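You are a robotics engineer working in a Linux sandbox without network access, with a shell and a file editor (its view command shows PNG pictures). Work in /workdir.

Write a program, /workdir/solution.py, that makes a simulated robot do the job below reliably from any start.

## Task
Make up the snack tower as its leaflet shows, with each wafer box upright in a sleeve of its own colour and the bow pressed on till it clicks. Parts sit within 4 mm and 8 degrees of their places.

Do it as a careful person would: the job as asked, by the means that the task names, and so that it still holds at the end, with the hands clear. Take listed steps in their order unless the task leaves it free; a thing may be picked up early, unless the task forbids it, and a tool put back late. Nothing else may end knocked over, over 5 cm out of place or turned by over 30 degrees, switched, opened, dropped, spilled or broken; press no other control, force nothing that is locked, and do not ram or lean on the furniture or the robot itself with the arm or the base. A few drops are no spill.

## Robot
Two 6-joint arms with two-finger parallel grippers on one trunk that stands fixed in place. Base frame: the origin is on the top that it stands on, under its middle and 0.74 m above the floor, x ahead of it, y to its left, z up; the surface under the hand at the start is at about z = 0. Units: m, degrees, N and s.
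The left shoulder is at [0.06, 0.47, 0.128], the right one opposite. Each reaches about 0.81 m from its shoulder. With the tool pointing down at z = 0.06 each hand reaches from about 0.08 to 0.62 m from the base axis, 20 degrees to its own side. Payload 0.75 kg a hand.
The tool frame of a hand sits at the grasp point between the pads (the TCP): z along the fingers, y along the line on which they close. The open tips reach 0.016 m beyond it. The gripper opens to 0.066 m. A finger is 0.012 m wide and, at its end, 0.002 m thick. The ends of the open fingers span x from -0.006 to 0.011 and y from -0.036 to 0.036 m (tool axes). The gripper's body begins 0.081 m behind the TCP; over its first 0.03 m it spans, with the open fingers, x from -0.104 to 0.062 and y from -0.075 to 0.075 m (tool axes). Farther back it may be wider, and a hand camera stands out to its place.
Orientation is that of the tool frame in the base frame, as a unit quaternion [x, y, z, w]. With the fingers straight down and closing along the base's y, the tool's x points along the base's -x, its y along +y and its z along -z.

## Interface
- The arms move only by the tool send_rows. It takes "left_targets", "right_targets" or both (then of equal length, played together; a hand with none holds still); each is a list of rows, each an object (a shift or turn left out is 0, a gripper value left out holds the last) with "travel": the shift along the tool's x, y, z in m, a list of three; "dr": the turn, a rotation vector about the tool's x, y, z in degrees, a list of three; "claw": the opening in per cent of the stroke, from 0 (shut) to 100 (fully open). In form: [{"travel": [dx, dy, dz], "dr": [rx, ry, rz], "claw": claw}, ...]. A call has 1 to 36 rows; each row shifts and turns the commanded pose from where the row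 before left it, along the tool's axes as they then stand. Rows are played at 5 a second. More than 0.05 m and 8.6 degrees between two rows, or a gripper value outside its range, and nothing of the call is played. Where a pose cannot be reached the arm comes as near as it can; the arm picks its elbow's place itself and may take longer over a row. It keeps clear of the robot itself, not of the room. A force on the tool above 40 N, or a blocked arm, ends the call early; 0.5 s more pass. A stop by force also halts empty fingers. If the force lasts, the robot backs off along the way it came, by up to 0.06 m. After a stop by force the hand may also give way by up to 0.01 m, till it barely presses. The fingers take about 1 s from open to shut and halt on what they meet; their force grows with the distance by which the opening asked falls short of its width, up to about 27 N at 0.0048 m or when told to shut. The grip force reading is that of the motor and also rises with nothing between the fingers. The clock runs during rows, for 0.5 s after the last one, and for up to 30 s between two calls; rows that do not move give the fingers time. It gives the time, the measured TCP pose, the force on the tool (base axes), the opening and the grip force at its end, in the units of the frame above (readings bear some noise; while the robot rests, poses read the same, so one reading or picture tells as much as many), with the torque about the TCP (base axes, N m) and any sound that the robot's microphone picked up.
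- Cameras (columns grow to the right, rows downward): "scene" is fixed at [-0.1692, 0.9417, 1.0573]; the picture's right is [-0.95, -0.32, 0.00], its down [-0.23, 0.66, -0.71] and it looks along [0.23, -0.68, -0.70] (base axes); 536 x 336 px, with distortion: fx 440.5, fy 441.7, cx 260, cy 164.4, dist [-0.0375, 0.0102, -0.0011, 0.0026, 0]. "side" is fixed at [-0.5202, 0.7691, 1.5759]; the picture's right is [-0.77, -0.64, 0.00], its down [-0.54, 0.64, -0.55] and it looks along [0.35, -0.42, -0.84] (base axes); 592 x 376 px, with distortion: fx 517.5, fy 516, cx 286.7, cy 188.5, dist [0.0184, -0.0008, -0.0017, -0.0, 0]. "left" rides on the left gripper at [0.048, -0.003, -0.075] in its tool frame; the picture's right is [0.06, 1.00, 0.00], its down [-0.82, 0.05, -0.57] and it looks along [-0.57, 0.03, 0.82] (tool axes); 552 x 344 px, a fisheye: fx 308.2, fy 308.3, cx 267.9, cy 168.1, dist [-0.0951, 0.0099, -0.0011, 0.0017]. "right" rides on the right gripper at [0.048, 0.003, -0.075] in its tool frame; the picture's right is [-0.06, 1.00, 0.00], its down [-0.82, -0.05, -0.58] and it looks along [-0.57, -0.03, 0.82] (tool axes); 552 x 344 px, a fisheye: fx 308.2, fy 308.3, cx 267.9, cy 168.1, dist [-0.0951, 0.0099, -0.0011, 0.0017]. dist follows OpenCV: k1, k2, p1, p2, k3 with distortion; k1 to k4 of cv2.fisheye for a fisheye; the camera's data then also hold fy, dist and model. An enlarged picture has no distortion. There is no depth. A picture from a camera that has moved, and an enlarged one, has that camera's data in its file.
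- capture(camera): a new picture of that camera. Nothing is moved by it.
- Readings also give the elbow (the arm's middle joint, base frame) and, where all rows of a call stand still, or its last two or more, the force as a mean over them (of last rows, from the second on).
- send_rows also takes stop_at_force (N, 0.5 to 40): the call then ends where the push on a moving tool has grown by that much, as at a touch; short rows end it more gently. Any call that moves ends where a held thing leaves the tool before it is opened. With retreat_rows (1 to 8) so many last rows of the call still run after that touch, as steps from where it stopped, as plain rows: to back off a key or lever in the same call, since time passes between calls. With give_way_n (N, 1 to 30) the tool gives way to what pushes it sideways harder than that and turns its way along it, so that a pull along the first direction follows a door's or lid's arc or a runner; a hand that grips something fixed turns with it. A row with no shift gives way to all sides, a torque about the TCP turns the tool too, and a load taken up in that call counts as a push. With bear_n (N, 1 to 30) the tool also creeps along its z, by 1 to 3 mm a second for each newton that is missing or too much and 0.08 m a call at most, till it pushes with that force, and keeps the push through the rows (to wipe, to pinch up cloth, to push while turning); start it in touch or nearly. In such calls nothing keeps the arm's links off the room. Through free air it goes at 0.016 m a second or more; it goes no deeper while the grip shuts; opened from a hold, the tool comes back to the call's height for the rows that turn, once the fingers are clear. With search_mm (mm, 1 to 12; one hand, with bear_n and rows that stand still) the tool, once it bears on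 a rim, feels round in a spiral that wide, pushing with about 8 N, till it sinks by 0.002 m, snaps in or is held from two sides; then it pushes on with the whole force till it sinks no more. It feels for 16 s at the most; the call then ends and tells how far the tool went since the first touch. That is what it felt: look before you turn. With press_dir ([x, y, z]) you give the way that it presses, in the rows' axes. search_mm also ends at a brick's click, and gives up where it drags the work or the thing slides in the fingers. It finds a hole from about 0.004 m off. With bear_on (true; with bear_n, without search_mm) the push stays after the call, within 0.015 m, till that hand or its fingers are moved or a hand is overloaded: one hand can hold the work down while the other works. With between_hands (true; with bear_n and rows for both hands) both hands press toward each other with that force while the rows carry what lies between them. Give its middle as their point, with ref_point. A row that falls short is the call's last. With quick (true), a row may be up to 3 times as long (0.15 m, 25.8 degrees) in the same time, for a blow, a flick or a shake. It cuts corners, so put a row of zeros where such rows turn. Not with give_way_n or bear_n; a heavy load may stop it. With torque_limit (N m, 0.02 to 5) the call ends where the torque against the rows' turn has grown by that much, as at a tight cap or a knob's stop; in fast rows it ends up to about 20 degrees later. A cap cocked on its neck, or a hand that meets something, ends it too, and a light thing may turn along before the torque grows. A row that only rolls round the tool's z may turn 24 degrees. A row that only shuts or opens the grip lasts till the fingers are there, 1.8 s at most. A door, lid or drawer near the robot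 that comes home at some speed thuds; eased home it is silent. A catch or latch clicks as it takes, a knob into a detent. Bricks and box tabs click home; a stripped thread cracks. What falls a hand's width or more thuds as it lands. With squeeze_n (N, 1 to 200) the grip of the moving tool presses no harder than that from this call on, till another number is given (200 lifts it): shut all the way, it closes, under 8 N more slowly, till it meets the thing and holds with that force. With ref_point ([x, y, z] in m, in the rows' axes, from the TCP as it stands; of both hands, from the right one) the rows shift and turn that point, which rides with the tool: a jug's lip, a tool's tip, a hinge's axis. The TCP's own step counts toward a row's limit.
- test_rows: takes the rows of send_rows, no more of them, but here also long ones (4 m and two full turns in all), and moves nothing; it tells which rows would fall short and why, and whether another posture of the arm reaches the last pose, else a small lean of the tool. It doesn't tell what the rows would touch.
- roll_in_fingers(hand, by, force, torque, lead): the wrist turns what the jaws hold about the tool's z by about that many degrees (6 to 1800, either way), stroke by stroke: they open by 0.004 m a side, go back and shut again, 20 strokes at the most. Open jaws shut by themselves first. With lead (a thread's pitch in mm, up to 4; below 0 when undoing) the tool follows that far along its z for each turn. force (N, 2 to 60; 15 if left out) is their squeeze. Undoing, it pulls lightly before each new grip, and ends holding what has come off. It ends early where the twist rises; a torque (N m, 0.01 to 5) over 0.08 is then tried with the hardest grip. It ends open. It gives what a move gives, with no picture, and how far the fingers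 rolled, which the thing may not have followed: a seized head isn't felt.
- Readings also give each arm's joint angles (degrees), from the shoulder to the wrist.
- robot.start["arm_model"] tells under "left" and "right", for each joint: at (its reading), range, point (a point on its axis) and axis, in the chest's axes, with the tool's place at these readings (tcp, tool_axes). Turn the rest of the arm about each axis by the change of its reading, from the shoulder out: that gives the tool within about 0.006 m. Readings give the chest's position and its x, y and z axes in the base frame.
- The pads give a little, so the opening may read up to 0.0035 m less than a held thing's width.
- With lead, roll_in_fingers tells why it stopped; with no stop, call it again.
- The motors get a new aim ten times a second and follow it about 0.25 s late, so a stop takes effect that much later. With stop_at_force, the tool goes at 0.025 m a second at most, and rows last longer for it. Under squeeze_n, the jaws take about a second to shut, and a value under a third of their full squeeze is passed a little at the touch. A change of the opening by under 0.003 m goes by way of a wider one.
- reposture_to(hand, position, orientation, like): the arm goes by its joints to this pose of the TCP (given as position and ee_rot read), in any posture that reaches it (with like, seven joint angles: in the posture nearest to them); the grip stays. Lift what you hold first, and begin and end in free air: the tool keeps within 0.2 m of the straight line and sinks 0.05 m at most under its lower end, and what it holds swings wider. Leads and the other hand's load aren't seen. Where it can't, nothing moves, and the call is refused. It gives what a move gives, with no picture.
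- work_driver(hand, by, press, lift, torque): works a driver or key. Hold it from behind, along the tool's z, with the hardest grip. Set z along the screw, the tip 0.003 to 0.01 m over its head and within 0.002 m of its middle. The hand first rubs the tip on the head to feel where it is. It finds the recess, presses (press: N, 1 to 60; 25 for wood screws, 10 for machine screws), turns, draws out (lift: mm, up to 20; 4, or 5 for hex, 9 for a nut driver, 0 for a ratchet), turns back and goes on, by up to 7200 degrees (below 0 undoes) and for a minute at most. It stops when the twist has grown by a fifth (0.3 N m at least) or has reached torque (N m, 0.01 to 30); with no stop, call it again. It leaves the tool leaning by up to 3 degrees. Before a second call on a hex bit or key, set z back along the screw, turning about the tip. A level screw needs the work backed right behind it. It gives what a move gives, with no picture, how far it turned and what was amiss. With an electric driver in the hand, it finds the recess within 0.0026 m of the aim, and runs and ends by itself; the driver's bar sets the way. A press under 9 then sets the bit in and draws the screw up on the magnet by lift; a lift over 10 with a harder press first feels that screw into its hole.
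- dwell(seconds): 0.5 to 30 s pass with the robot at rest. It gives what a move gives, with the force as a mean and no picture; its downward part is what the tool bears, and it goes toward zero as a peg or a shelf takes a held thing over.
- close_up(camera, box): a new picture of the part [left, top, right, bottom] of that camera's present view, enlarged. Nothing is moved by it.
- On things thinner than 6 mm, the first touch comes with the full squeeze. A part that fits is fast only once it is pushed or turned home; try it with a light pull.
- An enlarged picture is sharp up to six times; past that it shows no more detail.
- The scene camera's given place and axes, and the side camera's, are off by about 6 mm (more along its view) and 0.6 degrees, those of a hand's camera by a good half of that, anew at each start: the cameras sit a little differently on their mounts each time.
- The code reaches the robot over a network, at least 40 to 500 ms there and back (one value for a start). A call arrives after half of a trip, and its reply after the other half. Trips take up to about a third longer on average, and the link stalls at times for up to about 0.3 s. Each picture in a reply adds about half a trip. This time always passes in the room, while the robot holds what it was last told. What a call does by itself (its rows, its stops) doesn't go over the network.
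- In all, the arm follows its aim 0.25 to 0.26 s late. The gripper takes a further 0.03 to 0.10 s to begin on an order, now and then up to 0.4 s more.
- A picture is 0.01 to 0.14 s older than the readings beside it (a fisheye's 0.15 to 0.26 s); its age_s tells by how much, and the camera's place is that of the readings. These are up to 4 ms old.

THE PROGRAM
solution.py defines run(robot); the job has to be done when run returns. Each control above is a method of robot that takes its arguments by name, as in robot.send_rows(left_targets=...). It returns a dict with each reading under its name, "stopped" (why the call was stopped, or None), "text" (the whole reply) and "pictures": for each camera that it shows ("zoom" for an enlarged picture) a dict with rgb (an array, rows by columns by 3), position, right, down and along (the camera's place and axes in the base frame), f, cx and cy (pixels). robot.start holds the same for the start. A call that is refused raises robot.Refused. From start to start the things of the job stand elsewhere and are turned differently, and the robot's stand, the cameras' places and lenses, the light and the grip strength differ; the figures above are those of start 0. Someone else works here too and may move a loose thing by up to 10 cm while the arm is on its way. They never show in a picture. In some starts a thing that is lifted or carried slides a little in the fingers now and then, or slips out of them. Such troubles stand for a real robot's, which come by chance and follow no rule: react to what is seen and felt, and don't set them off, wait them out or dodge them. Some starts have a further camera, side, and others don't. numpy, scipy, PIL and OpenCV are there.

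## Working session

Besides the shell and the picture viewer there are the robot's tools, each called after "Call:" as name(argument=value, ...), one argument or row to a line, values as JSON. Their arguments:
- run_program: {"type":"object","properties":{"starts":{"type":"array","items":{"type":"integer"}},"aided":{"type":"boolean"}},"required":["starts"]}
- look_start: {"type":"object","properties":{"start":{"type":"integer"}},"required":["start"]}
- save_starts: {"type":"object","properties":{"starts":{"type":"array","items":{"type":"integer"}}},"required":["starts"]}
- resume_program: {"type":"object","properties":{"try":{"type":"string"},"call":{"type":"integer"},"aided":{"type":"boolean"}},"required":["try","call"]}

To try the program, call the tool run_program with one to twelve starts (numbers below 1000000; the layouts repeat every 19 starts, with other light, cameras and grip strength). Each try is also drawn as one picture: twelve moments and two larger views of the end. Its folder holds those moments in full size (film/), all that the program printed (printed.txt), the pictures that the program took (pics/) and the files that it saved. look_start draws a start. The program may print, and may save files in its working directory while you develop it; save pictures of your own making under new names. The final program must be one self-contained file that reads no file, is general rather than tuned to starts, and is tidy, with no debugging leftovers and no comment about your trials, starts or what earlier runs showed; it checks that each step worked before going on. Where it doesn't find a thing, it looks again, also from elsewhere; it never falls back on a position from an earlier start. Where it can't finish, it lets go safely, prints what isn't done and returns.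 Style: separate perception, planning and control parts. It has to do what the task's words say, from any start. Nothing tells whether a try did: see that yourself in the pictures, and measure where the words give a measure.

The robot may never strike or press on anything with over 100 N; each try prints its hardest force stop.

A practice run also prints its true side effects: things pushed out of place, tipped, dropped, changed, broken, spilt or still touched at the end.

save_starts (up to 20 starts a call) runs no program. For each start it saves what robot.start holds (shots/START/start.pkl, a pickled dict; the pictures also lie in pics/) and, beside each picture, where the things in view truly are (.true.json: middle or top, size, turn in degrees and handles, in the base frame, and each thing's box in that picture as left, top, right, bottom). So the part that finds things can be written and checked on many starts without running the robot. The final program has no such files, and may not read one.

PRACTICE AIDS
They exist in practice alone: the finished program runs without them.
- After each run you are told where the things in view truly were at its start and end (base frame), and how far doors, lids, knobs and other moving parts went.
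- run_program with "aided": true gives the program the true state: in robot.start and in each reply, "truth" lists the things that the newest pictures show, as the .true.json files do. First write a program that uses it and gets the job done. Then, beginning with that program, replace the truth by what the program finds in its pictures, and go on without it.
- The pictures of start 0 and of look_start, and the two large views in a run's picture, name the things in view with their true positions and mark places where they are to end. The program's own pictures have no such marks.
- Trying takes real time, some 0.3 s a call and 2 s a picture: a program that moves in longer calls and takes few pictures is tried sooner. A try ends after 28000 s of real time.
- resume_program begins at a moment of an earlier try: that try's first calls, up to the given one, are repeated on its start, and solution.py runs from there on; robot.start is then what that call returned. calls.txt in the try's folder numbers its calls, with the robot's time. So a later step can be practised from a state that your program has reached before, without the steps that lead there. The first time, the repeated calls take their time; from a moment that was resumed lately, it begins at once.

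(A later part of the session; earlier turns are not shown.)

```bash
cd /workdir && cat src/f_finding.py src/h_arm.py
```

```text
# ======================================================================
# Perception: finding the things on the table
# ======================================================================

TABLE_X, TABLE_Y = np.arange(-0.14, 0.68, 0.008), np.arange(-0.56, 0.56, 0.008)


@dataclass(eq=False)
class Thing:
    shape: Shape
    pose: np.ndarray
    inspected: bool = False

    @property
    def solids(self):
        return self.shape.at(self.pose)

    @property
    def lying(self):
        return self.pose[2, 2] < 0.8

    @property
    def middle(self):
        return apply(self.pose, [0, 0, (self.shape.bottom + self.shape.top) / 2])


def solids_of(things):
    return [solid for thing in things for solid in thing.solids]


def distance_from(solids, points):
    return np.min([solid.distance(points) for solid in solids] or [np.ones(len(points))], axis=0)


def match(shape, T, views):
    """How well the shape's colours show at a pose, from -1 to 1; 0 where nothing of it is seen."""
    gain, area = coverage(shape, T[None], views)
    return gain[0] / (area[0] + 1e-4)


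def open_match(thing, views, others):
    """Like match, but only for those faces that no other thing hides."""
    points, normals = apply(thing.pose, thing.shape.points), thing.shape.normals @ thing.pose[:3, :3].T
    solids, gain, area = thing.solids + solids_of(other for other in others if other is not thing), 0.0, 1e-4
    for view in views:
        rays = unit(points - view.eye)
        shows = cast(solids, view.eye, rays)[0] > np.linalg.norm(points - view.eye, axis=1) - 0.002
        evidence = view.evidence[(*view.index(view.project(points)), thing.shape.colours)]
        weighted = shows * np.maximum(-(rays * normals).sum(1), 0) * evidence
        gain, area = gain + weighted.sum(), area + np.abs(weighted).sum()
    return gain / area


def votes(colour, points, views):
    """For each point, how far the views agree that it has this colour."""
    total, count = np.zeros(len(points)), 0.7
    for view in views:
        evidence = np.float32(view.evidence[(*view.index(view.project(points)), colour)])
        total, count = total + evidence, count + np.abs(evidence)
    return total / count


def seeds(colour, views):
    """Places on the table where something of this colour may be, the likeliest first."""
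    points = grid(TABLE_X, TABLE_Y, [0.012, 0.04])
    score = votes(colour, points, views).reshape(len(TABLE_X), len(TABLE_Y), 2)
    score = ndimage.gaussian_filter(np.maximum(score + 0.1, 0), (1.3, 1.3, 0))
    peaks = (score == ndimage.maximum_filter(score, (4, 4, 3))) & (score > 0.04)
    return points[peaks.ravel()][np.argsort(-score[peaks])][:30]


def rough_poses(shape, seed, views):
    """For each way in which the shape can rest, its best pose near a seed."""
    shifts = np.arange(-2, 3) * 0.009
    for R in shape.rests:
        period = shape.period if R[2, 2] > 0.99 else 2 * np.pi if shape is BOW else np.pi
        steps = grid(shifts, shifts, [0], [0], [0], np.arange(0, period + 1e-6, 16 * DEG))
        centred = seed[:2] - R[:2, 2] * (shape.bottom + shape.top) / 2
        T = best_of(shape, nudged_many(shape.resting(R, centred, BOARD_TOP / 2), steps), views)
        yield climb(shape, T, views, doubt(0.005, 8, 0.003, 0 if R[2, 2] > 0.99 else 5))[0]


def refit(thing, views, others, height=0.002):
    """Fits a thing that is roughly known; one that stands upright is kept so, and near its height."""
    near = [other for other in others if norm(other.middle - thing.middle) < 0.2 and other.shape not in (BOARD, LEAFLET)]
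    upright = thing.pose[2, 2] > 0.998
    spread = doubt(0.005, 8, height, 0.4) if upright else doubt(0.005, 8, 0.002, 5)
    return fit_edges(shape_edges(thing.shape, solids_of(near)), thing.pose, views, spread, (6, 4, 2),
                     levelled(thing.pose) if upright else None)


def nearest_views(views, point):
    return sorted((view for view in views if view.shows(point)), key=lambda view: norm(view.eye - point))[:8]


def confirm(thing, views, others, height=0.002):
    """The thing as the views show it near its known pose, or None if they do not."""
    others = [other for other in others if other is not thing]
    starts = [thing.pose] + [climb(thing.shape, thing.pose, views, doubt(shift, turn, 0, 0), 7, 80)[0]
                             for shift, turn in ((0.003, 4), (0.008, 12))]
    fit = max((refit(replace(thing, pose=T), views, others, height) for T in starts), key=lambda fit: fit.quality)
    seen = replace(thing, pose=fit.pose)
    return seen if fit.quality > 0.36 and open_match(seen, views, others) > 0.3 else None


def find_parts(shape, count, views, known):
    """Up to `count` more things of this shape; what they cover is taken out of the views' evidence."""
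    found, tried = [], np.empty((0, 3))
    for _ in range(count + 6):
        fresh = [seed for seed in seeds(shape.colour, views) if distance_from(solids_of(known + found), seed) > 0.002
                 and np.all(np.linalg.norm(tried - seed, axis=1) > 0.02)] if len(found) < count else []
        if not fresh:
            break
        showing = nearest_views(views, fresh[0])
        fits = [refit(Thing(shape, T), showing, known + found) for T in rough_poses(shape, fresh[0], showing)]
        fit = max(fits, key=lambda fit: fit.quality * coverage(shape, fit.pose[None], showing)[0][0])
        if len(showing) > 1 and fit.quality > 0.33 and match(shape, fit.pose, showing) > 0.3:
            found.append(Thing(shape, fit.pose))
            for view in views:
                view.explain(found[-1].solids)
        else:
            tried = np.vstack([tried, fresh[0]])
    return found


def print_balance(thing, views):
    """From 1, where the white print lies toward the upper end of the thing's pose, to -1 for the other end."""
    if thing.shape is TUBE:
        angle, z = grid(np.arange(36) * 10 * DEG, np.linspace(0.002, 0.011, 7)).T
        normals = np.c_[np.cos(angle), np.sin(angle), 0 * z]
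        points = 0.011 * normals + np.outer(z, UP)
    else:
        points = grid([-0.008, 0.008], np.linspace(-0.017, 0.017, 18), np.linspace(0.02, 0.038, 12))
        normals = points * [1 / 0.008, 0, 0]
    totals = np.zeros(2)
    for view in views:
        lightness = view.lab[..., 0]
        strokes = cv2.morphologyEx(lightness, cv2.MORPH_TOPHAT, np.ones((9, 9), np.uint8)) / (lightness + 20)
        ends = [apply(thing.pose, points * [1, 1, sign]) for sign in (1, -1)]
        facing = (unit(view.eye - ends[0]) * (normals @ thing.pose[:3, :3].T)).sum(1)
        weight = np.maximum(facing - 0.3, 0) * view.shows(ends[0]) * view.shows(ends[1])
        totals += [weight @ np.maximum(strokes[view.index(view.project(end))] - 0.03, 0) for end in ends]
    return (totals[0] - totals[1]) / (totals.sum() + 0.3)


def peg_turn(base, views):
    """The base looks the same every 120 degrees but for its square peg; gives the pose in which that fits too."""
    def quality(T):
        edges = shape_edges(PEG, BASE.at(T))
        return sum(fit_edges(edges, T, [view], doubt(0.002, 0.5), (4, 2)).quality for view in views)

    return max((base @ pose(R=rot_z(k * 120 * DEG)) for k in range(3)), key=quality)


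def level_ground(views, board, standing):
    """Spots on the board and the table near it: x, y, z and the radius of the level ground around each."""
    xs, ys = np.arange(-0.32, 0.33, 0.01), np.arange(-0.48, 0.49, 0.01)
    local = grid(xs, ys, [0])
    on_board = np.all(np.abs(local[:, :2]) < PLANK.half[:2], axis=1)
    local[on_board, 2] = BOARD_TOP
    points = apply(board.pose, local)
    bare = np.where(on_board, votes(WOOD, points, views), votes(GREY, points, views)) > 0
    bare |= distance_from(solids_of(standing), points + UP * 0.02) < 0.02
    bare &= (distance_from(HOLDERS, local + UP * 0.005) > 0.005) & (points[:, 0] > 0)
    radius = sum(ndimage.distance_transform_edt(np.pad((bare & side).reshape(len(xs), -1), 1))[1:-1, 1:-1]
                 for side in (on_board, ~on_board)).ravel() * 0.01 - 0.005
    return np.c_[points, radius][radius > 0.02]


def held_edges(shape, behind):
    """A source of edges for fit_edges, without the outline where something of the same colour lies behind it."""
    alike = [replace(solid, half=solid.half + 0.004, wall=0.0) for solid in behind if solid.colour == shape.colour]

    def edges(view, T):
        points, directions, colours = shape_edges(shape)(view, T)
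        backed = np.isfinite([solid.hit(view.eye, unit(points - view.eye)) for solid in alike]).any(0)
        keep = ~(backed & (colours == shape.colour).any(1) & (colours == ANY).any(1))
        return points[keep], directions[keep], colours[keep]
    return edges


def find_held(shape, slip, views, behind, spread):
    """How a held part has shifted in the fingers; all is given in the tool's axes.

    It is first looked for within the spread of its last slip, and then ever farther along and round the pads.
    """
    edges = held_edges(shape, behind)
    best = fit_edges(edges, slip, views, spread, (10, 6, 3, 2))
    for size, enough in ((1, 0.7), (3, 0.45)):
        if best.quality < enough:
            wide = np.maximum(spread, size * np.array([0.004, 0, 0.004, 0, 6 * DEG, 0]))
            start = climb(shape, slip, views, wide, rounds=8 + size, count=100 * size)[0]
            fit = fit_edges(edges, start, views, wide, (10, 6, 3, 2), slip)
            best = fit if fit.quality > best.quality + 0.1 else best
    return best


def find_board(views, base):
    x, y = base.pose[:2, 3]
    poses = level_poses(x + np.arange(-0.16, 0.16, 0.02), y + np.arange(-0.16, 0.16, 0.02), 0, np.radians([-10, 0, 10]))
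    T, _ = climb(BOARD, best_of(BOARD, poses, views[::2]), views[::2], doubt(0.012, 4, 0, 0))
    return fit_edges(shape_edges(Shape("plank", [PLANK])), T, views, doubt(0.02, 4, 1e-4, 0.01), (12, 6, 3))


def find_leaflet(views):
    poses = level_poses(np.arange(0.3, 0.75, 0.015), np.arange(-0.3, 0.3, 0.015), 0, np.radians([-15, 0, 15]))
    T, _ = climb(LEAFLET, best_of(LEAFLET, poses, views), views, doubt(0.008, 5, 0, 0), rounds=10)
    face = Shape("card", [block(ANY, (0.3, 0.42), -0.002, 0, (0.15, 0)).moved(CARD), DRAWINGS[0]])
    return fit_edges(shape_edges(face), T, views, doubt(0.01, 3, 1e-4, 0.01), (6, 3))


# ======================================================================
# Control: one arm, with its sag and the play in its joints
# ======================================================================

FRICTION = np.radians([0.25, 0.9, 0.6, 0.25, 0.25, 0.25])
AT_REST = np.radians([0.05, 0.07, 0.08, 0.15, 0.12, 0.35])
LEFT_ALONE = np.radians([0.17, 0.14, 0.14, 0.22, 0.15, 0.4])
STILL = {"travel": [0.0, 0.0, 0.0]}


def rows_along(poses):
    """Rows that take the commanded pose through these poses."""
    steps = [inverse(a) @ b for a, b in zip(poses, poses[1:])]
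    return [{"travel": T[:3, 3].tolist(), "dr": np.degrees(rot_log(T[:3, :3])).tolist()} for T in steps]


class Arm:
    """Moves one arm. Paths are given in true joint angles; `aim` is what the robot was last told."""

    def __init__(self, robot, side):
        self.robot, self.side = robot, side
        self.take(robot.start)
        self.eye = HandEye(side, inverse(tool_pose(side, self.read)) @ camera_pose(robot.start["pictures"][side]))
        self.aim, self.trim, self.load = self.read, np.zeros((2, 6)), None

    def take(self, reply):
        """Keeps the readings; the TCP's position reads finer than the joint angles and refines them."""
        mirror = -SIDES[self.side]
        q = np.radians(reply[f"{self.side}_joint angles"])[[0, 1, 3, 4, 5, 6]] * [mirror, 1, 1, mirror, 1, mirror]
        at = tool_pose(self.side, q)[:3, 3]
        J = np.array([tool_pose(self.side, q + d)[:3, 3] - at for d in 1e-5 * np.eye(6)]).T / 1e-5
        self.read = q + J.T @ np.linalg.solve(J @ J.T + 0.1 ** 2 * np.eye(3), reply[f"{self.side}_position"] - at)
        self.opening, self.reply = reply[f"{self.side}_gripper_width"], reply

    @property
    def joints(self):
        return self.read + self.eye.offsets

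    @property
    def tool(self):
        return tool_pose(self.side, self.joints)

    def lead(self, q, way):
        """How far the aim must lie from the joints for them to stand at q, arriving in the given directions."""
        reach = np.hypot(*(arm_points(self.side, q)[1] - shoulder(self.side))[:2])
        sag = np.radians([0, 2.9 * reach, 0.35, 0, 0, 0])
        return way * FRICTION - sag + self.trim[0] * (1 - way) / 2 + self.trim[1] * (1 + way) / 2

    def send(self, rows, **options):
        self.take(self.robot.send_rows(**{f"{self.side}_targets": rows}, **options))
        if self.reply["stopped"]:
            self.aim = self.read
            raise Trouble(f"the {self.side} arm stopped: {self.reply['stopped']}")

    def follow(self, path, free=True):
        """Goes through a list of joint angles; in free air it learns from where the joints come to rest."""
        aims, last = [self.aim], self.read
        for q in np.array(path) - self.eye.offsets:
            way = np.sign(q - last) * (np.abs(q - last) > (AT_REST if free else LEFT_ALONE))
            last = np.where(way, q, last)
            aims += joint_steps(self.side, aims[-1], last + self.lead(last, way), 0.048, 8.3 * DEG)
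        rows = rows_along([tool_pose(self.side, aim) for aim in aims]) + [STILL] * (2 if len(aims) > 4 else 1)
        for first in range(0, len(rows), 36):
            self.send(rows[first:first + 36])
        self.aim = aims[-1]
        if free:
            error = self.aim - self.read - self.lead(self.read, way)
            self.trim += error * (0.1 * np.abs(way) + 0.35 * np.array([way < 0, way > 0]))

    def settle(self, goal, tip=(0, 0, 0), tolerance=0.001, tries=8):
        """Repeats small moves till a point of the tool lies over its place; tells whether it got there."""
        for attempt in range(tries + 1):
            miss = apply(self.tool, tip) - apply(goal, tip)
            if norm(miss[:2]) < tolerance and abs(miss[2]) < 0.0025 and norm(step_between(self.tool, goal)[3:]) < DEG:
                return True
            if attempt < tries:
                self.follow(straight(self.side, self.tool, goal))
        return False

    def lower(self, height, step, beyond=0.0):
        """Goes straight down to a height step by step, till it is there or is held up; gives what is left."""
        start = self.tool
        depth = start[2, 3] - height + beyond
        for down in np.linspace(0, depth, int(abs(depth) / step) + 2)[1:]:
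            self.follow([joints_for(self.side, shifted(start, -UP * down))], free=False)
            if self.tool[2, 3] - (start[2, 3] - down) > 0.0045:
                break
        return self.tool[2, 3] - height

    def rise(self, height):
        """Goes straight up, by that height or as far as it reaches."""
        path = straight(self.side, self.tool, shifted(self.tool, UP * height), 0.008)
        self.follow([q for q in path if q[2] > LOWEST[2] - 6 * DEG] or [self.joints], free=False)

    def set_fingers(self, opening, **options):
        self.send([{**STILL, "claw": float(100 * min(1, opening / STROKE))}, STILL], **options)

    def synchronise(self, q):
        """Goes to q by a call that also sets the robot's own aim, which a stop leaves unknown."""
        T = tool_pose(self.side, q)
        try:
            self.take(self.robot.reposture_to(hand=self.side, position=T[:3, 3].tolist(),
                                              orientation=Rotation.from_matrix(T[:3, :3]).as_quat().tolist()))
        except self.robot.Refused:
            return
        self.aim, self.trim = q, np.zeros((2, 6))

    def shoot(self):
        return Shot(self.robot.capture(camera=self.side)["pictures"][self.side], self.read, self.opening)

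    def look(self):
        return self.eye.view(self.shoot())

    @property
    def solids(self):
        return arm_solids(self.side, self.joints, self.opening)
```

```bash
cd /workdir && cat src/g_planning.py src/i_world.py
```

```text
# ======================================================================
# Planning: clearances, routes, viewpoints and grasps
# ======================================================================

PAD = np.array([0.004, 0.0, 0.006])
SIGHT_LINE = rot_y(-18 * DEG)
LONGEST_REACH = 0.59


class Room:
    """The solids that an arm has to keep clear of, besides the table."""

    def __init__(self, solids):
        self.solids = solids + ROBOT_STAND
        self.low, self.high = np.array([(s.corners.min(0), s.corners.max(0)) for s in self.solids]).transpose(1, 0, 2)

    def gap(self, points, margins, enough=0.03):
        """The least room that the points have beyond their margins; more than `enough` is not told apart."""
        reach = (margins + enough)[:, None]
        least = min(enough, (points[:, 2] - margins).min())
        inside = np.all((points + reach > self.low[:, None]) & (points - reach < self.high[:, None]), axis=2)
        for index in np.flatnonzero(inside.any(1)):
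            near = inside[index]
            least = min(least, (self.solids[index].distance(points[near]) - margins[near]).min())
        return least

    def clearance(self, side, q, opening, load=None):
        """The room round an arm at the joints q; load holds points of a held thing in the tool's axes."""
        elbow, wrist, R = arm_points(side, q)
        tool = pose(wrist + R[:, 2] * HAND, R)
        groups = [(apply(tool, finger_points(opening)), 0.001), (apply(tool, HAND_POINTS), 0.008),
                  (np.linspace(wrist, (elbow + wrist) / 2, 5), 0.04)]
        if load is not None:
            groups.append((apply(tool, load), 0.001))
        return self.gap(*joined([(points, np.full(len(points), margin)) for points, margin in groups]))

    def open_share(self, eye, points):
        """The share of the points that nothing hides from the eye."""
        depth, _ = cast(self.solids, eye, unit(points - eye))
        return float(np.mean(depth > np.linalg.norm(points - eye, axis=1) - 0.002))


def strain(q):
    """A cost for joint angles near their limits; infinite beyond them."""
    if not within_limits(q):
        return np.inf
    return float(np.sum(np.maximum(0, 1 - np.minimum(q - LOWEST, HIGHEST - q) / (25 * DEG)) ** 2))


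def raised(side, T, height):
    """The pose lifted to at least this height, and drawn toward the shoulder as far as that needs."""
    T = shifted(T, UP * max(0, height - T[2, 3]))
    wrist = T[:3, 3] - T[:3, 2] * HAND - shoulder(side)
    reach = np.sqrt(max(0.01, LONGEST_REACH ** 2 - wrist[2] ** 2))
    return shifted(T, np.r_[wrist[:2] * min(0, reach / norm(wrist[:2]) - 1), 0])


def straight(side, A, B, length=0.02):
    """Joint angles along the straight line from one pose to another."""
    step = step_between(A, B)
    count = int(np.ceil(max(norm(step[:3]) / length, norm(step[3:]) / (4 * DEG), 1)))
    return [joints_for(side, nudged(A, step * share)) for share in np.arange(1, count + 1) / count]


def joint_steps(side, a, b, length=0.04, turn=7 * DEG):
    """Even steps from joints a to joints b, each short enough for one row."""
    probes = [tool_pose(side, q) for q in np.linspace(a, b, 7)]
    steps = [step_between(A, B) for A, B in zip(probes, probes[1:])]
    count = max(np.abs(b - a).max() / (1.5 * turn), *(6 * max(norm(s[:3]) / length, norm(s[3:]) / turn) for s in steps))
    return list(np.linspace(a, b, int(count) + 2)[1:])


def route(side, q, goal, room, opening, load=None):
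    """A short path to a tool pose that keeps its distance and crosses the table high up; None if there is none."""
    ends = np.array([q, joints_for(side, goal)])
    tools = [tool_pose(side, end) for end in ends]
    needs = [min(0.008, room.clearance(side, end, opening, load) - 0.002) for end in ends]

    def safe(joints):
        at = tool_pose(side, joints)[:2, 3]
        need = min(0.02, *(least + 0.2 * norm(at - T[:2, 3]) for least, T in zip(needs, tools)))
        return room.clearance(side, joints, opening, load) > need

    random = np.random.default_rng(0)
    stops = [joints_for(side, raised(side, T, T[2, 3] + rise)) for T in tools for rise in np.arange(0.03, 0.26, 0.04)]
    stops += [end + random.normal([0, -0.25, 0, 0, 0, 0], 0.2) * size for end in ends for size in np.linspace(0.3, 1.3, 30)]
    nodes = np.array([*ends, *(stop for stop in stops if within_limits(stop) and safe(stop))])
    poses = np.array([tool_pose(side, node) for node in nodes])
    lowest = np.array([apply(T, finger_points(opening) if load is None else load)[:, 2].min() for T in poses])
    low = np.clip((0.13 - np.minimum.outer(lowest, lowest)) / 0.04, 0, 1)
    cost = (cdist(poses[:, :3, 3], poses[:, :3, 3]) + 0.1 * cdist(nodes, nodes) + 0.02
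            + 5 * low * cdist(poses[:, :2, 3], poses[:, :2, 3]))
    checked = {}
    for _ in range(400):
        after, chain = dijkstra(cost, indices=1, return_predecessors=True)[1], [0]
        while chain[-1] > -1 and chain[-1] != 1:
            chain.append(after[chain[-1]])
        if chain[-1] < 0:
            break
        legs = list(zip(chain, chain[1:]))
        for a, b in legs:
            if (a, b) not in checked:
                checked[a, b] = all(map(safe, random.permutation(joint_steps(side, nodes[a], nodes[b], 0.015))))
            if not checked[a, b]:
                cost[a, b] = cost[b, a] = np.inf
                break
        else:
            return [step for a, b in legs for step in joint_steps(side, nodes[a], nodes[b])]
    return None


def sighting_pose(mount, target, distance, elevation, azimuth, roll):
    """The tool pose at which the camera sees the target just above the fingertips, looking along azimuth."""
    R = pointing_down(azimuth, elevation - 90 * DEG) @ rot_z(roll)
    return pose(target - R[:, 2] * distance - R @ SIGHT_LINE.T @ mount[:3, 3], R @ SIGHT_LINE.T)


def viewpoint(side, q, mount, target, points, room, distances, elevations, avoid=(), opening=STROKE):
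    """A tool pose from which the camera sees the points well, from another side than the eyes in `avoid`."""
    options = []
    for distance, elevation, azimuth in grid(distances, np.radians(elevations), np.arange(0, 360, 22.5) * DEG):
        toward = rot_z(azimuth) @ rot_y(elevation)[:, 0]
        eye = target - toward * distance
        if norm(eye - shoulder(side)) > LONGEST_REACH + 0.14:
            continue
        nearness = max([unit(target - other) @ toward for other in avoid], default=0)
        cost = 6 * (1 - room.open_share(eye, points)) + 6 * max(0, nearness - 0.6) + 8 * distance
        for roll in np.arange(0, 360, 45) * DEG:
            T = sighting_pose(mount, target, distance, elevation, azimuth, roll)
            joints = joints_for(side, T)
            options.append((cost + strain(joints) + 0.4 * np.abs(joints - q).max() + 0.5 * abs(joints[3]), T, joints))
    for cost, T, joints in sorted(options, key=lambda option: option[0]):
        if cost < np.inf and room.clearance(side, joints, opening) > 0.022:
            return T
    return None


def outlook(side, q, view, points, need, room, random):
    """A tool pose from which the camera of this view shows the points that need it most, and how well it shows each."""
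    mount, options = inverse(view.tool) @ view.pose, []
    chance = need * (np.linalg.norm(points - shoulder(side), axis=1) < 0.65)
    for target in random.choice(points, 250, p=chance / chance.sum()):
        T = sighting_pose(mount, target, *random.uniform([0.27, 50 * DEG, -np.pi, -np.pi], [0.38, 85 * DEG, np.pi, np.pi]))
        joints, moved = joints_for(side, T), view.moved(T @ inverse(view.tool))
        if within_limits(joints):
            shown = moved.shows(points) * np.minimum(1, 0.36 / np.linalg.norm(points - moved.eye, axis=1)) ** 3
            options.append((need @ shown / (3 + strain(joints) + 0.3 * np.abs(joints - q).max()), T, joints, shown))
    for _, T, joints, shown in sorted(options, key=lambda option: -option[0]):
        if room.clearance(side, joints, STROKE) > 0.02:
            return T, shown
    return None, np.zeros(len(points))


@dataclass(eq=False)
class Grip:
    """A way to hold a part: the tool's pose in the part's axes, and the width between the pads."""

    tool: np.ndarray
    width: float
    cost: float

    @property
    def opening(self):
        return min(STROKE, self.width + 0.016)

    @property
    def release(self):
        return self.width + 0.008


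def grips(width, spin, heights, leans, cost=0.0, shyness=(0,)):
    """Grips across the part's axis; a shy one stays that far short, so that the fingertips clear the table."""
    found = []
    for height, lean, shy in grid(heights, np.radians(leans), shyness):
        R = pointing_down(spin * DEG, lean)
        found.append(Grip(pose(UP * height - R @ (PAD + UP * shy), R), width, cost + lean ** 2 + 100 * shy))
    return found


@dataclass
class Grips:
    """The grips with which a part is fitted to the tower, stood up from lying, and laid elsewhere."""

    fitting: list
    standing: list
    laying: list


STEEP, SQUARE, SHY = (-65, -55, -45, 45, 55, 65), (-90, 90), (0, 0.003, 0.006)
BOX_GRIPS = Grips(grips(0.016, 90, [0.0345], [-4, 4, 11]) + grips(0.044, 0, [0.0345], [-14, -7, 0, 8, 16], 0.3),
                  grips(0.016, 90, [0.03, 0.015], STEEP) + grips(0.044, 0, [0.03, 0.015], STEEP, 0, SHY),
                  grips(0.016, 90, [-0.02, 0, 0.02], SQUARE) + grips(0.044, 0, [-0.02, 0, 0.02], SQUARE, 0, SHY))
GRIPS = {
    GREEN_BOX: BOX_GRIPS,
    ORANGE_BOX: BOX_GRIPS,
    TUBE: Grips(grips(0.022, 0, [0.027], [-18, -9, 0, 9, 17], 0, (0, 0.004)),
                grips(0.022, 0, [0.022, 0.01], STEEP, 0, SHY), grips(0.022, 0, [-0.018, 0, 0.018], SQUARE, 0, SHY)),
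    TIER: Grips(grips(0.0278, 0, [0.048], [-27, -18, -9, 0, 9, 18, 27]), [], []),
    BOW: Grips(grips(0.04, 0, [0.03], [-24, -16, -8, 0, 8, 16, 24]), grips(0.04, 0, [0.03], STEEP), grips(0.04, 0, [0.03], SQUARE)),
}


@dataclass
class Move:
    """One arm takes a thing, which it regards as standing at `start`, and puts it at `goal`."""

    side: str
    thing: Thing
    grip: Grip
    start: np.ndarray
    goal: np.ndarray
    cost: float


def turns(shape, T):
    """The poses in which the shape looks the same as at T, with its upper end kept."""
    if not shape.period and abs(T[2, 2]) < 0.9:
        T = T @ pose(R=rot_z(heading(T[2, :2])))
    return [T @ pose(R=rot_z(angle)) for angle in np.arange(0, 2 * np.pi - 1e-6, shape.period or 15 * DEG)]


def best_hold(side, grip, poses, room, opening, rises, least):
    """Of these poses of a part, the one at which the arm has it easiest in this grip; with the cost.

    The arm must also reach the pose raised by each of `rises`, and have `least` room at the first.
    """
    options = []
    for T in poses:
        tool = T @ grip.tool
        if abs(tool[2, 1]) < 0.4 and tool[2, 2] < -0.3:
            joints = [joints_for(side, shifted(tool, UP * rise)) for rise in rises]
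            cost = max(map(strain, joints)) + 1.5 * (1 + tool[2, 2]) + 8 * tool[2, 1] ** 2 + 0.2 * abs(joints[0][3])
            options.append((cost, T, joints[0]))
    best = np.inf, None
    for cost, T, joints in sorted(options, key=lambda option: option[0]):
        if cost >= best[0]:
            break
        gap = room.clearance(side, joints, opening)
        if gap > least and cost + 2 * np.exp(-gap / 0.005) < best[0]:
            best = cost + 2 * np.exp(-gap / 0.005), T
    return best


def pick_options(thing, choice, room, least):
    """All moves that get hold of the thing with one of the chosen grips; their goals are still open."""
    holds = [(side, grip, *best_hold(side, grip, turns(thing.shape, thing.pose), room, grip.opening, (0, 0.04), least))
             for side in SIDES for grip in choice]
    return sorted((Move(side, thing, grip, T, None, cost + grip.cost) for side, grip, cost, T in holds if T is not None),
                  key=lambda move: move.cost)


def completed(picks, goals, room, rises, least):
    """The cheapest way to end one of the picks at one of the goal poses, or None."""
    best, known = None, {}
    for pick in picks:
        if best and pick.cost >= best.cost:
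            break
        key = pick.side, pick.grip
        if key not in known:
            poses = [T for goal in goals for T in turns(pick.thing.shape, goal)]
            known[key] = best_hold(pick.side, pick.grip, poses, room, pick.grip.release, rises, least)
        cost, T = known[key]
        if T is not None and (best is None or pick.cost + cost < best.cost):
            best = replace(pick, goal=T, cost=pick.cost + cost)
    return best


def plan_fitting(loose, seats, rises, things, least):
    """The best move that takes one of the loose things straight to one of the seats, or None."""
    room = Room(solids_of(things))
    picks = [move for thing in loose for move in pick_options(thing, GRIPS[thing.shape].fitting, room, least)]
    return completed(sorted(picks, key=lambda move: move.cost), seats, room, rises, least)


def good_spots(thing, room, ground, radius, sides, reach):
    """Some roomy spots near the thing that lie within `reach` of one of the shoulders; the best first."""
    spots = ground[ground[:, 3] > radius, :3]
    free = distance_from(room.solids, spots + UP * 0.06)
    far = np.min([np.linalg.norm(spots - shoulder(side), axis=1) for side in sides], axis=0)
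    cost = np.linalg.norm(spots - thing.middle, axis=1) + 5 * np.maximum(0, far - reach) + 6 * np.maximum(0, 0.1 - free)
    chosen = []
    for index in np.argsort(cost):
        if len(chosen) < 8 and free[index] > 0.05 and all(norm(spots[index] - other) > 0.05 for other in chosen):
            chosen.append(spots[index])
    return chosen


def plan_standing(thing, seats, rises, things, ground, least):
    """A move that stands the thing on a spot from which it can then be fitted, or failing that on any spot."""
    others = [other for other in things if other is not thing]
    room, shape, fallback = Room(solids_of(others)), thing.shape, None
    picks = pick_options(thing, GRIPS[shape].fitting + GRIPS[shape].standing, Room(solids_of(things)), least)
    onward = [side for side in SIDES
              if completed([Move(side, thing, grip, None, None, 0) for grip in GRIPS[shape].fitting], seats, room, rises, least)]
    if not picks or not onward:
        return None
    for spot in (good_spots(thing, room, ground, 0.03, onward, 0.5)
                 + good_spots(thing, room, ground, 0.03, [picks[0].side], 0.42)):
        goals = [shape.resting(rot_z(yaw), spot[:2], spot[2]) for yaw in np.arange(0, shape.period or 0.1, 22.5 * DEG)]
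        move = completed(picks, goals, room, (0, 0.03), 0.008)
        if move:
            stood = Thing(shape, move.goal)
            if plan_fitting([stood], seats, rises, others + [stood], least):
                return move
            fallback = fallback or move
    return fallback if thing.lying else None


def plan_laying(thing, things, ground, least):
    """A move that lays a lying thing where there is room to stand it up, its upper end away from the shoulder."""
    others = [other for other in things if other is not thing]
    room, shape = Room(solids_of(others)), thing.shape
    picks = pick_options(thing, GRIPS[shape].laying, Room(solids_of(things)), least)
    for spot in good_spots(thing, room, ground, 0.052, [picks[0].side], 0.42) if picks else []:
        away = heading(spot - shoulder(picks[0].side))
        goals = [shape.resting(rot_z(away - heading(R[:, 2]) + turn) @ R, spot[:2], spot[2])
                 for R in shape.rests[1:] for turn in np.radians([-60, -30, 0, 30, 60])]
        move = completed(picks, goals, room, (0.001, 0.03), 0)
        if move:
            laid = Thing(shape, move.goal)
            onward = pick_options(laid, GRIPS[shape].standing, Room(solids_of(others + [laid])), least)
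            if onward and onward[0].cost < 3.5:
                return move
    return None


def plan_setting_down(side, thing, grip, things, ground):
    """A pose on the ground nearby for a thing that is in the fingers, upright if it can be; or None."""
    room, shape = Room(solids_of(things)), thing.shape
    for R in shape.rests:
        radius = np.linalg.norm((shape.corners @ R.T)[:, :2], axis=1).max() + 0.003
        for spot in good_spots(thing, room, ground, radius, [side], 0.42):
            poses = [T for yaw in np.arange(0, 360, 22.5) * DEG
                     for T in turns(shape, shape.resting(rot_z(yaw) @ R, spot[:2], spot[2]))]
            place = best_hold(side, grip, poses, room, grip.release, (0.001, 0.03), 0.001)[1]
            if place is not None and distance_from(room.solids, apply(place, shape.corners) + UP * 0.02).min() > 0.005:
                return place
    return None


# ======================================================================
# Perception: what is known of the tower and the table
# ======================================================================

HOVER = 0.006
LOW_THINGS = block(ANY, (1.0, 1.3), 0, 0.14, (0.3, 0))
FAR_THINGS = block(ANY, (0.4, 0.7), 0, 0.28, (0.7, 0))


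@dataclass(eq=False)
class Seat:
    """A part's place on its host; it is entered straight down over the depth."""

    shape: Shape
    host: Thing
    local: np.ndarray
    depth: float
    filled: bool = False

    @property
    def pose(self):
        return self.host.pose @ self.local

    @property
    def rises(self):
        return 0.002, self.depth + HOVER

    def miss(self, T):
        """How far a part at T is from sitting here: metres and radians."""
        local = inverse(self.pose) @ T
        turn = abs(wrapped(heading(local[:, 0]), self.shape.period)) if self.shape.period else 0.0
        return norm(local[:3, 3]), max(turn, np.arccos(min(1, local[2, 2])))


def seat_in(socket, shape, host):
    return Seat(shape, host, socket.frame @ pose(UP * (shape.top - socket.half[2])), 2 * socket.half[2])


class World:
    """The tower with its seats in the leaflet's order, the loose parts and the things around them."""

    def __init__(self):
        self.base, self.tier = Thing(BASE, np.eye(4)), Thing(TIER, np.eye(4))
        self.steps = [
            [seat_in(sleeve, GREEN_BOX if sleeve.colour == GREEN else ORANGE_BOX, self.base) for sleeve in SLEEVES],
            [Seat(TIER, self.base, pose(UP * POST_TOP), PEG.top - POST_TOP)],
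            [Seat(BOW, self.tier, pose(UP * KNOB_TOP), PIN_TOP - KNOB_TOP)],
            [seat_in(ring, TUBE, self.tier) for ring in RINGS],
        ]
        self.seats, self.tier_seat = sum(self.steps, []), self.steps[1][0]
        self.loose, self.board, self.leaflet, self.ground = [], None, None, None

    @property
    def open_seats(self):
        """The empty seats of the first step that is not finished."""
        return next(filter(None, ([seat for seat in step if not seat.filled] for step in self.steps)), [])

    @property
    def placed(self):
        return {seat: self.tier if seat is self.tier_seat else Thing(seat.shape, seat.pose)
                for seat in self.seats if seat.filled}

    @property
    def tower(self):
        return [self.base, Thing(PEG, self.base.pose), *self.placed.values()]

    @property
    def things(self):
        return [*self.tower, *filter(None, (self.board, self.leaflet)), *self.loose] if self.board else []

    @property
    def tower_top(self):
        return max(solid.corners[:, 2].max() for solid in solids_of(self.tower))

    @property
    def unsure(self):
        """The space that things may take up while it is not known where they are."""
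        tower = [cylinder(ANY, 0.3, 0, self.tower_top, self.base.pose[:2, 3])] if self.board else []
        return [LOW_THINGS] + tower + [FAR_THINGS] * (self.leaflet is None)

    def missing(self, shape):
        """How many parts of this shape are neither on the tower nor known to lie about."""
        return (sum(seat.shape is shape and not seat.filled for seat in self.seats)
                - sum(thing.shape is shape for thing in self.loose))

    def grounded(self, thing):
        """A standing thing, set level on the board or the table if it seems to be near that."""
        ground = BOARD_TOP * (PLANK.distance(apply(inverse(self.board.pose), thing.pose[:3, 3]) * [1, 1, 0]) < 0.001)
        T = thing.shape.resting(levelled(thing.pose)[:3, :3], thing.pose[:2, 3], ground)
        return replace(thing, pose=T) if thing.pose[2, 2] > 0.998 and abs(T[2, 3] - thing.pose[2, 3]) < 0.006 else thing

    def shift_tower(self, host, T):
        """Takes a new pose of the base or the tier, and moves the other one along."""
        change = T @ inverse(host.pose)
        self.base.pose, self.tier.pose = change @ self.base.pose, change @ self.tier.pose

    def sight_host(self, host, view, hidden_by=()):
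        """The pose of the base or the tier as this view shows it."""
        others = solids_of(thing for thing in self.tower if thing is not host) + list(hidden_by)
        fit = fit_edges(shape_edges(host.shape, others), host.pose, [view], doubt(0.004, 2, 0.002, 0.5),
                        (12, 8, 5, 3, 2), levelled(host.pose))
        if fit.quality < 0.36 or fit.samples < 40:
            raise Trouble(f"the {host.shape.name} does not show where it was")
        return fit.pose

    def find_tower(self, views):
        """Finds the tower as built so far, which may have been moved."""
        solids = [solid.moved(inverse(self.base.pose)) for thing in self.tower if thing.shape is not PEG
                  for solid in thing.solids]
        whole = Shape("tower", solids, [solid for solid in solids if solid.colour not in (GOLD, WOOD)])
        x, y, yaw = *self.base.pose[:2, 3], heading(self.base.pose[:, 0])
        views, near = nearest_views(views, self.base.middle), np.arange(-0.12, 0.121, 0.015)

        def fit_from(T):
            return fit_edges(shape_edges(whole), T, views, doubt(0.005, 4, 0.0003, 0.1), (10, 6, 3, 2))

        fit = fit_from(pose([x, y, BOARD_TOP], rot_z(yaw)))
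        if fit.quality < 0.42:
            poses = level_poses(x + near, y + near, BOARD_TOP, yaw + np.radians([-40, -20, 0, 20, 40]))
            start = climb(whole, best_of(whole, poses, views[:4]), views, doubt(0.008, 8, 0, 0))[0]
            fit = max(fit, fit_from(start), key=lambda fit: fit.quality)
        if fit.quality < 0.3:
            raise Trouble("the tower does not show")
        self.shift_tower(self.base, fit.pose)

    def take_stock(self, views):
        """Brings all that is known up to date with views of the whole table."""
        self.find_tower(views)
        for seat, thing in self.placed.items():
            others = [other for other in self.tower if norm(other.pose - thing.pose) > 1e-9]
            seat.filled = open_match(thing, nearest_views(views, thing.middle), others) > -0.4
        for view in views:
            view.explain(solids_of(self.tower))
        self.board, leaflet = Thing(BOARD, find_board(views, self.base).pose), find_leaflet(views)
        self.leaflet = Thing(LEAFLET, leaflet.pose) if leaflet.quality > 0.35 else self.leaflet
        kept = [confirm(thing, nearest_views(views, thing.middle), self.things, 0.0007) for thing in self.loose]
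        self.loose = [self.grounded(thing) for thing in kept if thing]
        for view in views:
            view.explain(solids_of(self.loose))
        for seat in self.open_seats:
            thing = confirm(Thing(seat.shape, seat.pose), nearest_views(views, seat.pose[:3, 3]), self.things)
            if thing and seat.shape is not BOW and self.missing(seat.shape) and self.accept(seat, thing.pose):
                for view in views:
                    view.explain(thing.solids)
        for shape in GRIPS:
            self.loose += map(self.grounded, find_parts(shape, self.missing(shape), views, self.things))
        self.ground = level_ground(views, self.board, [thing for thing in self.loose if not thing.lying])

    def accept(self, seat, T):
        """Counts a seat as filled if a part at T sits in it."""
        distance, angle = seat.miss(T)
        seat.filled = distance < 0.005 and angle < 8 * DEG
        if seat.filled and seat is self.tier_seat:
            self.tier.pose = T
        return seat.filled

    def leads(self, views):
        """Places where the colour of a missing part shows."""
        places = [seed for shape in GRIPS if self.missing(shape) for seed in seeds(shape.colour, views)[:4]]
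        return np.reshape(places, (-1, 3))
```

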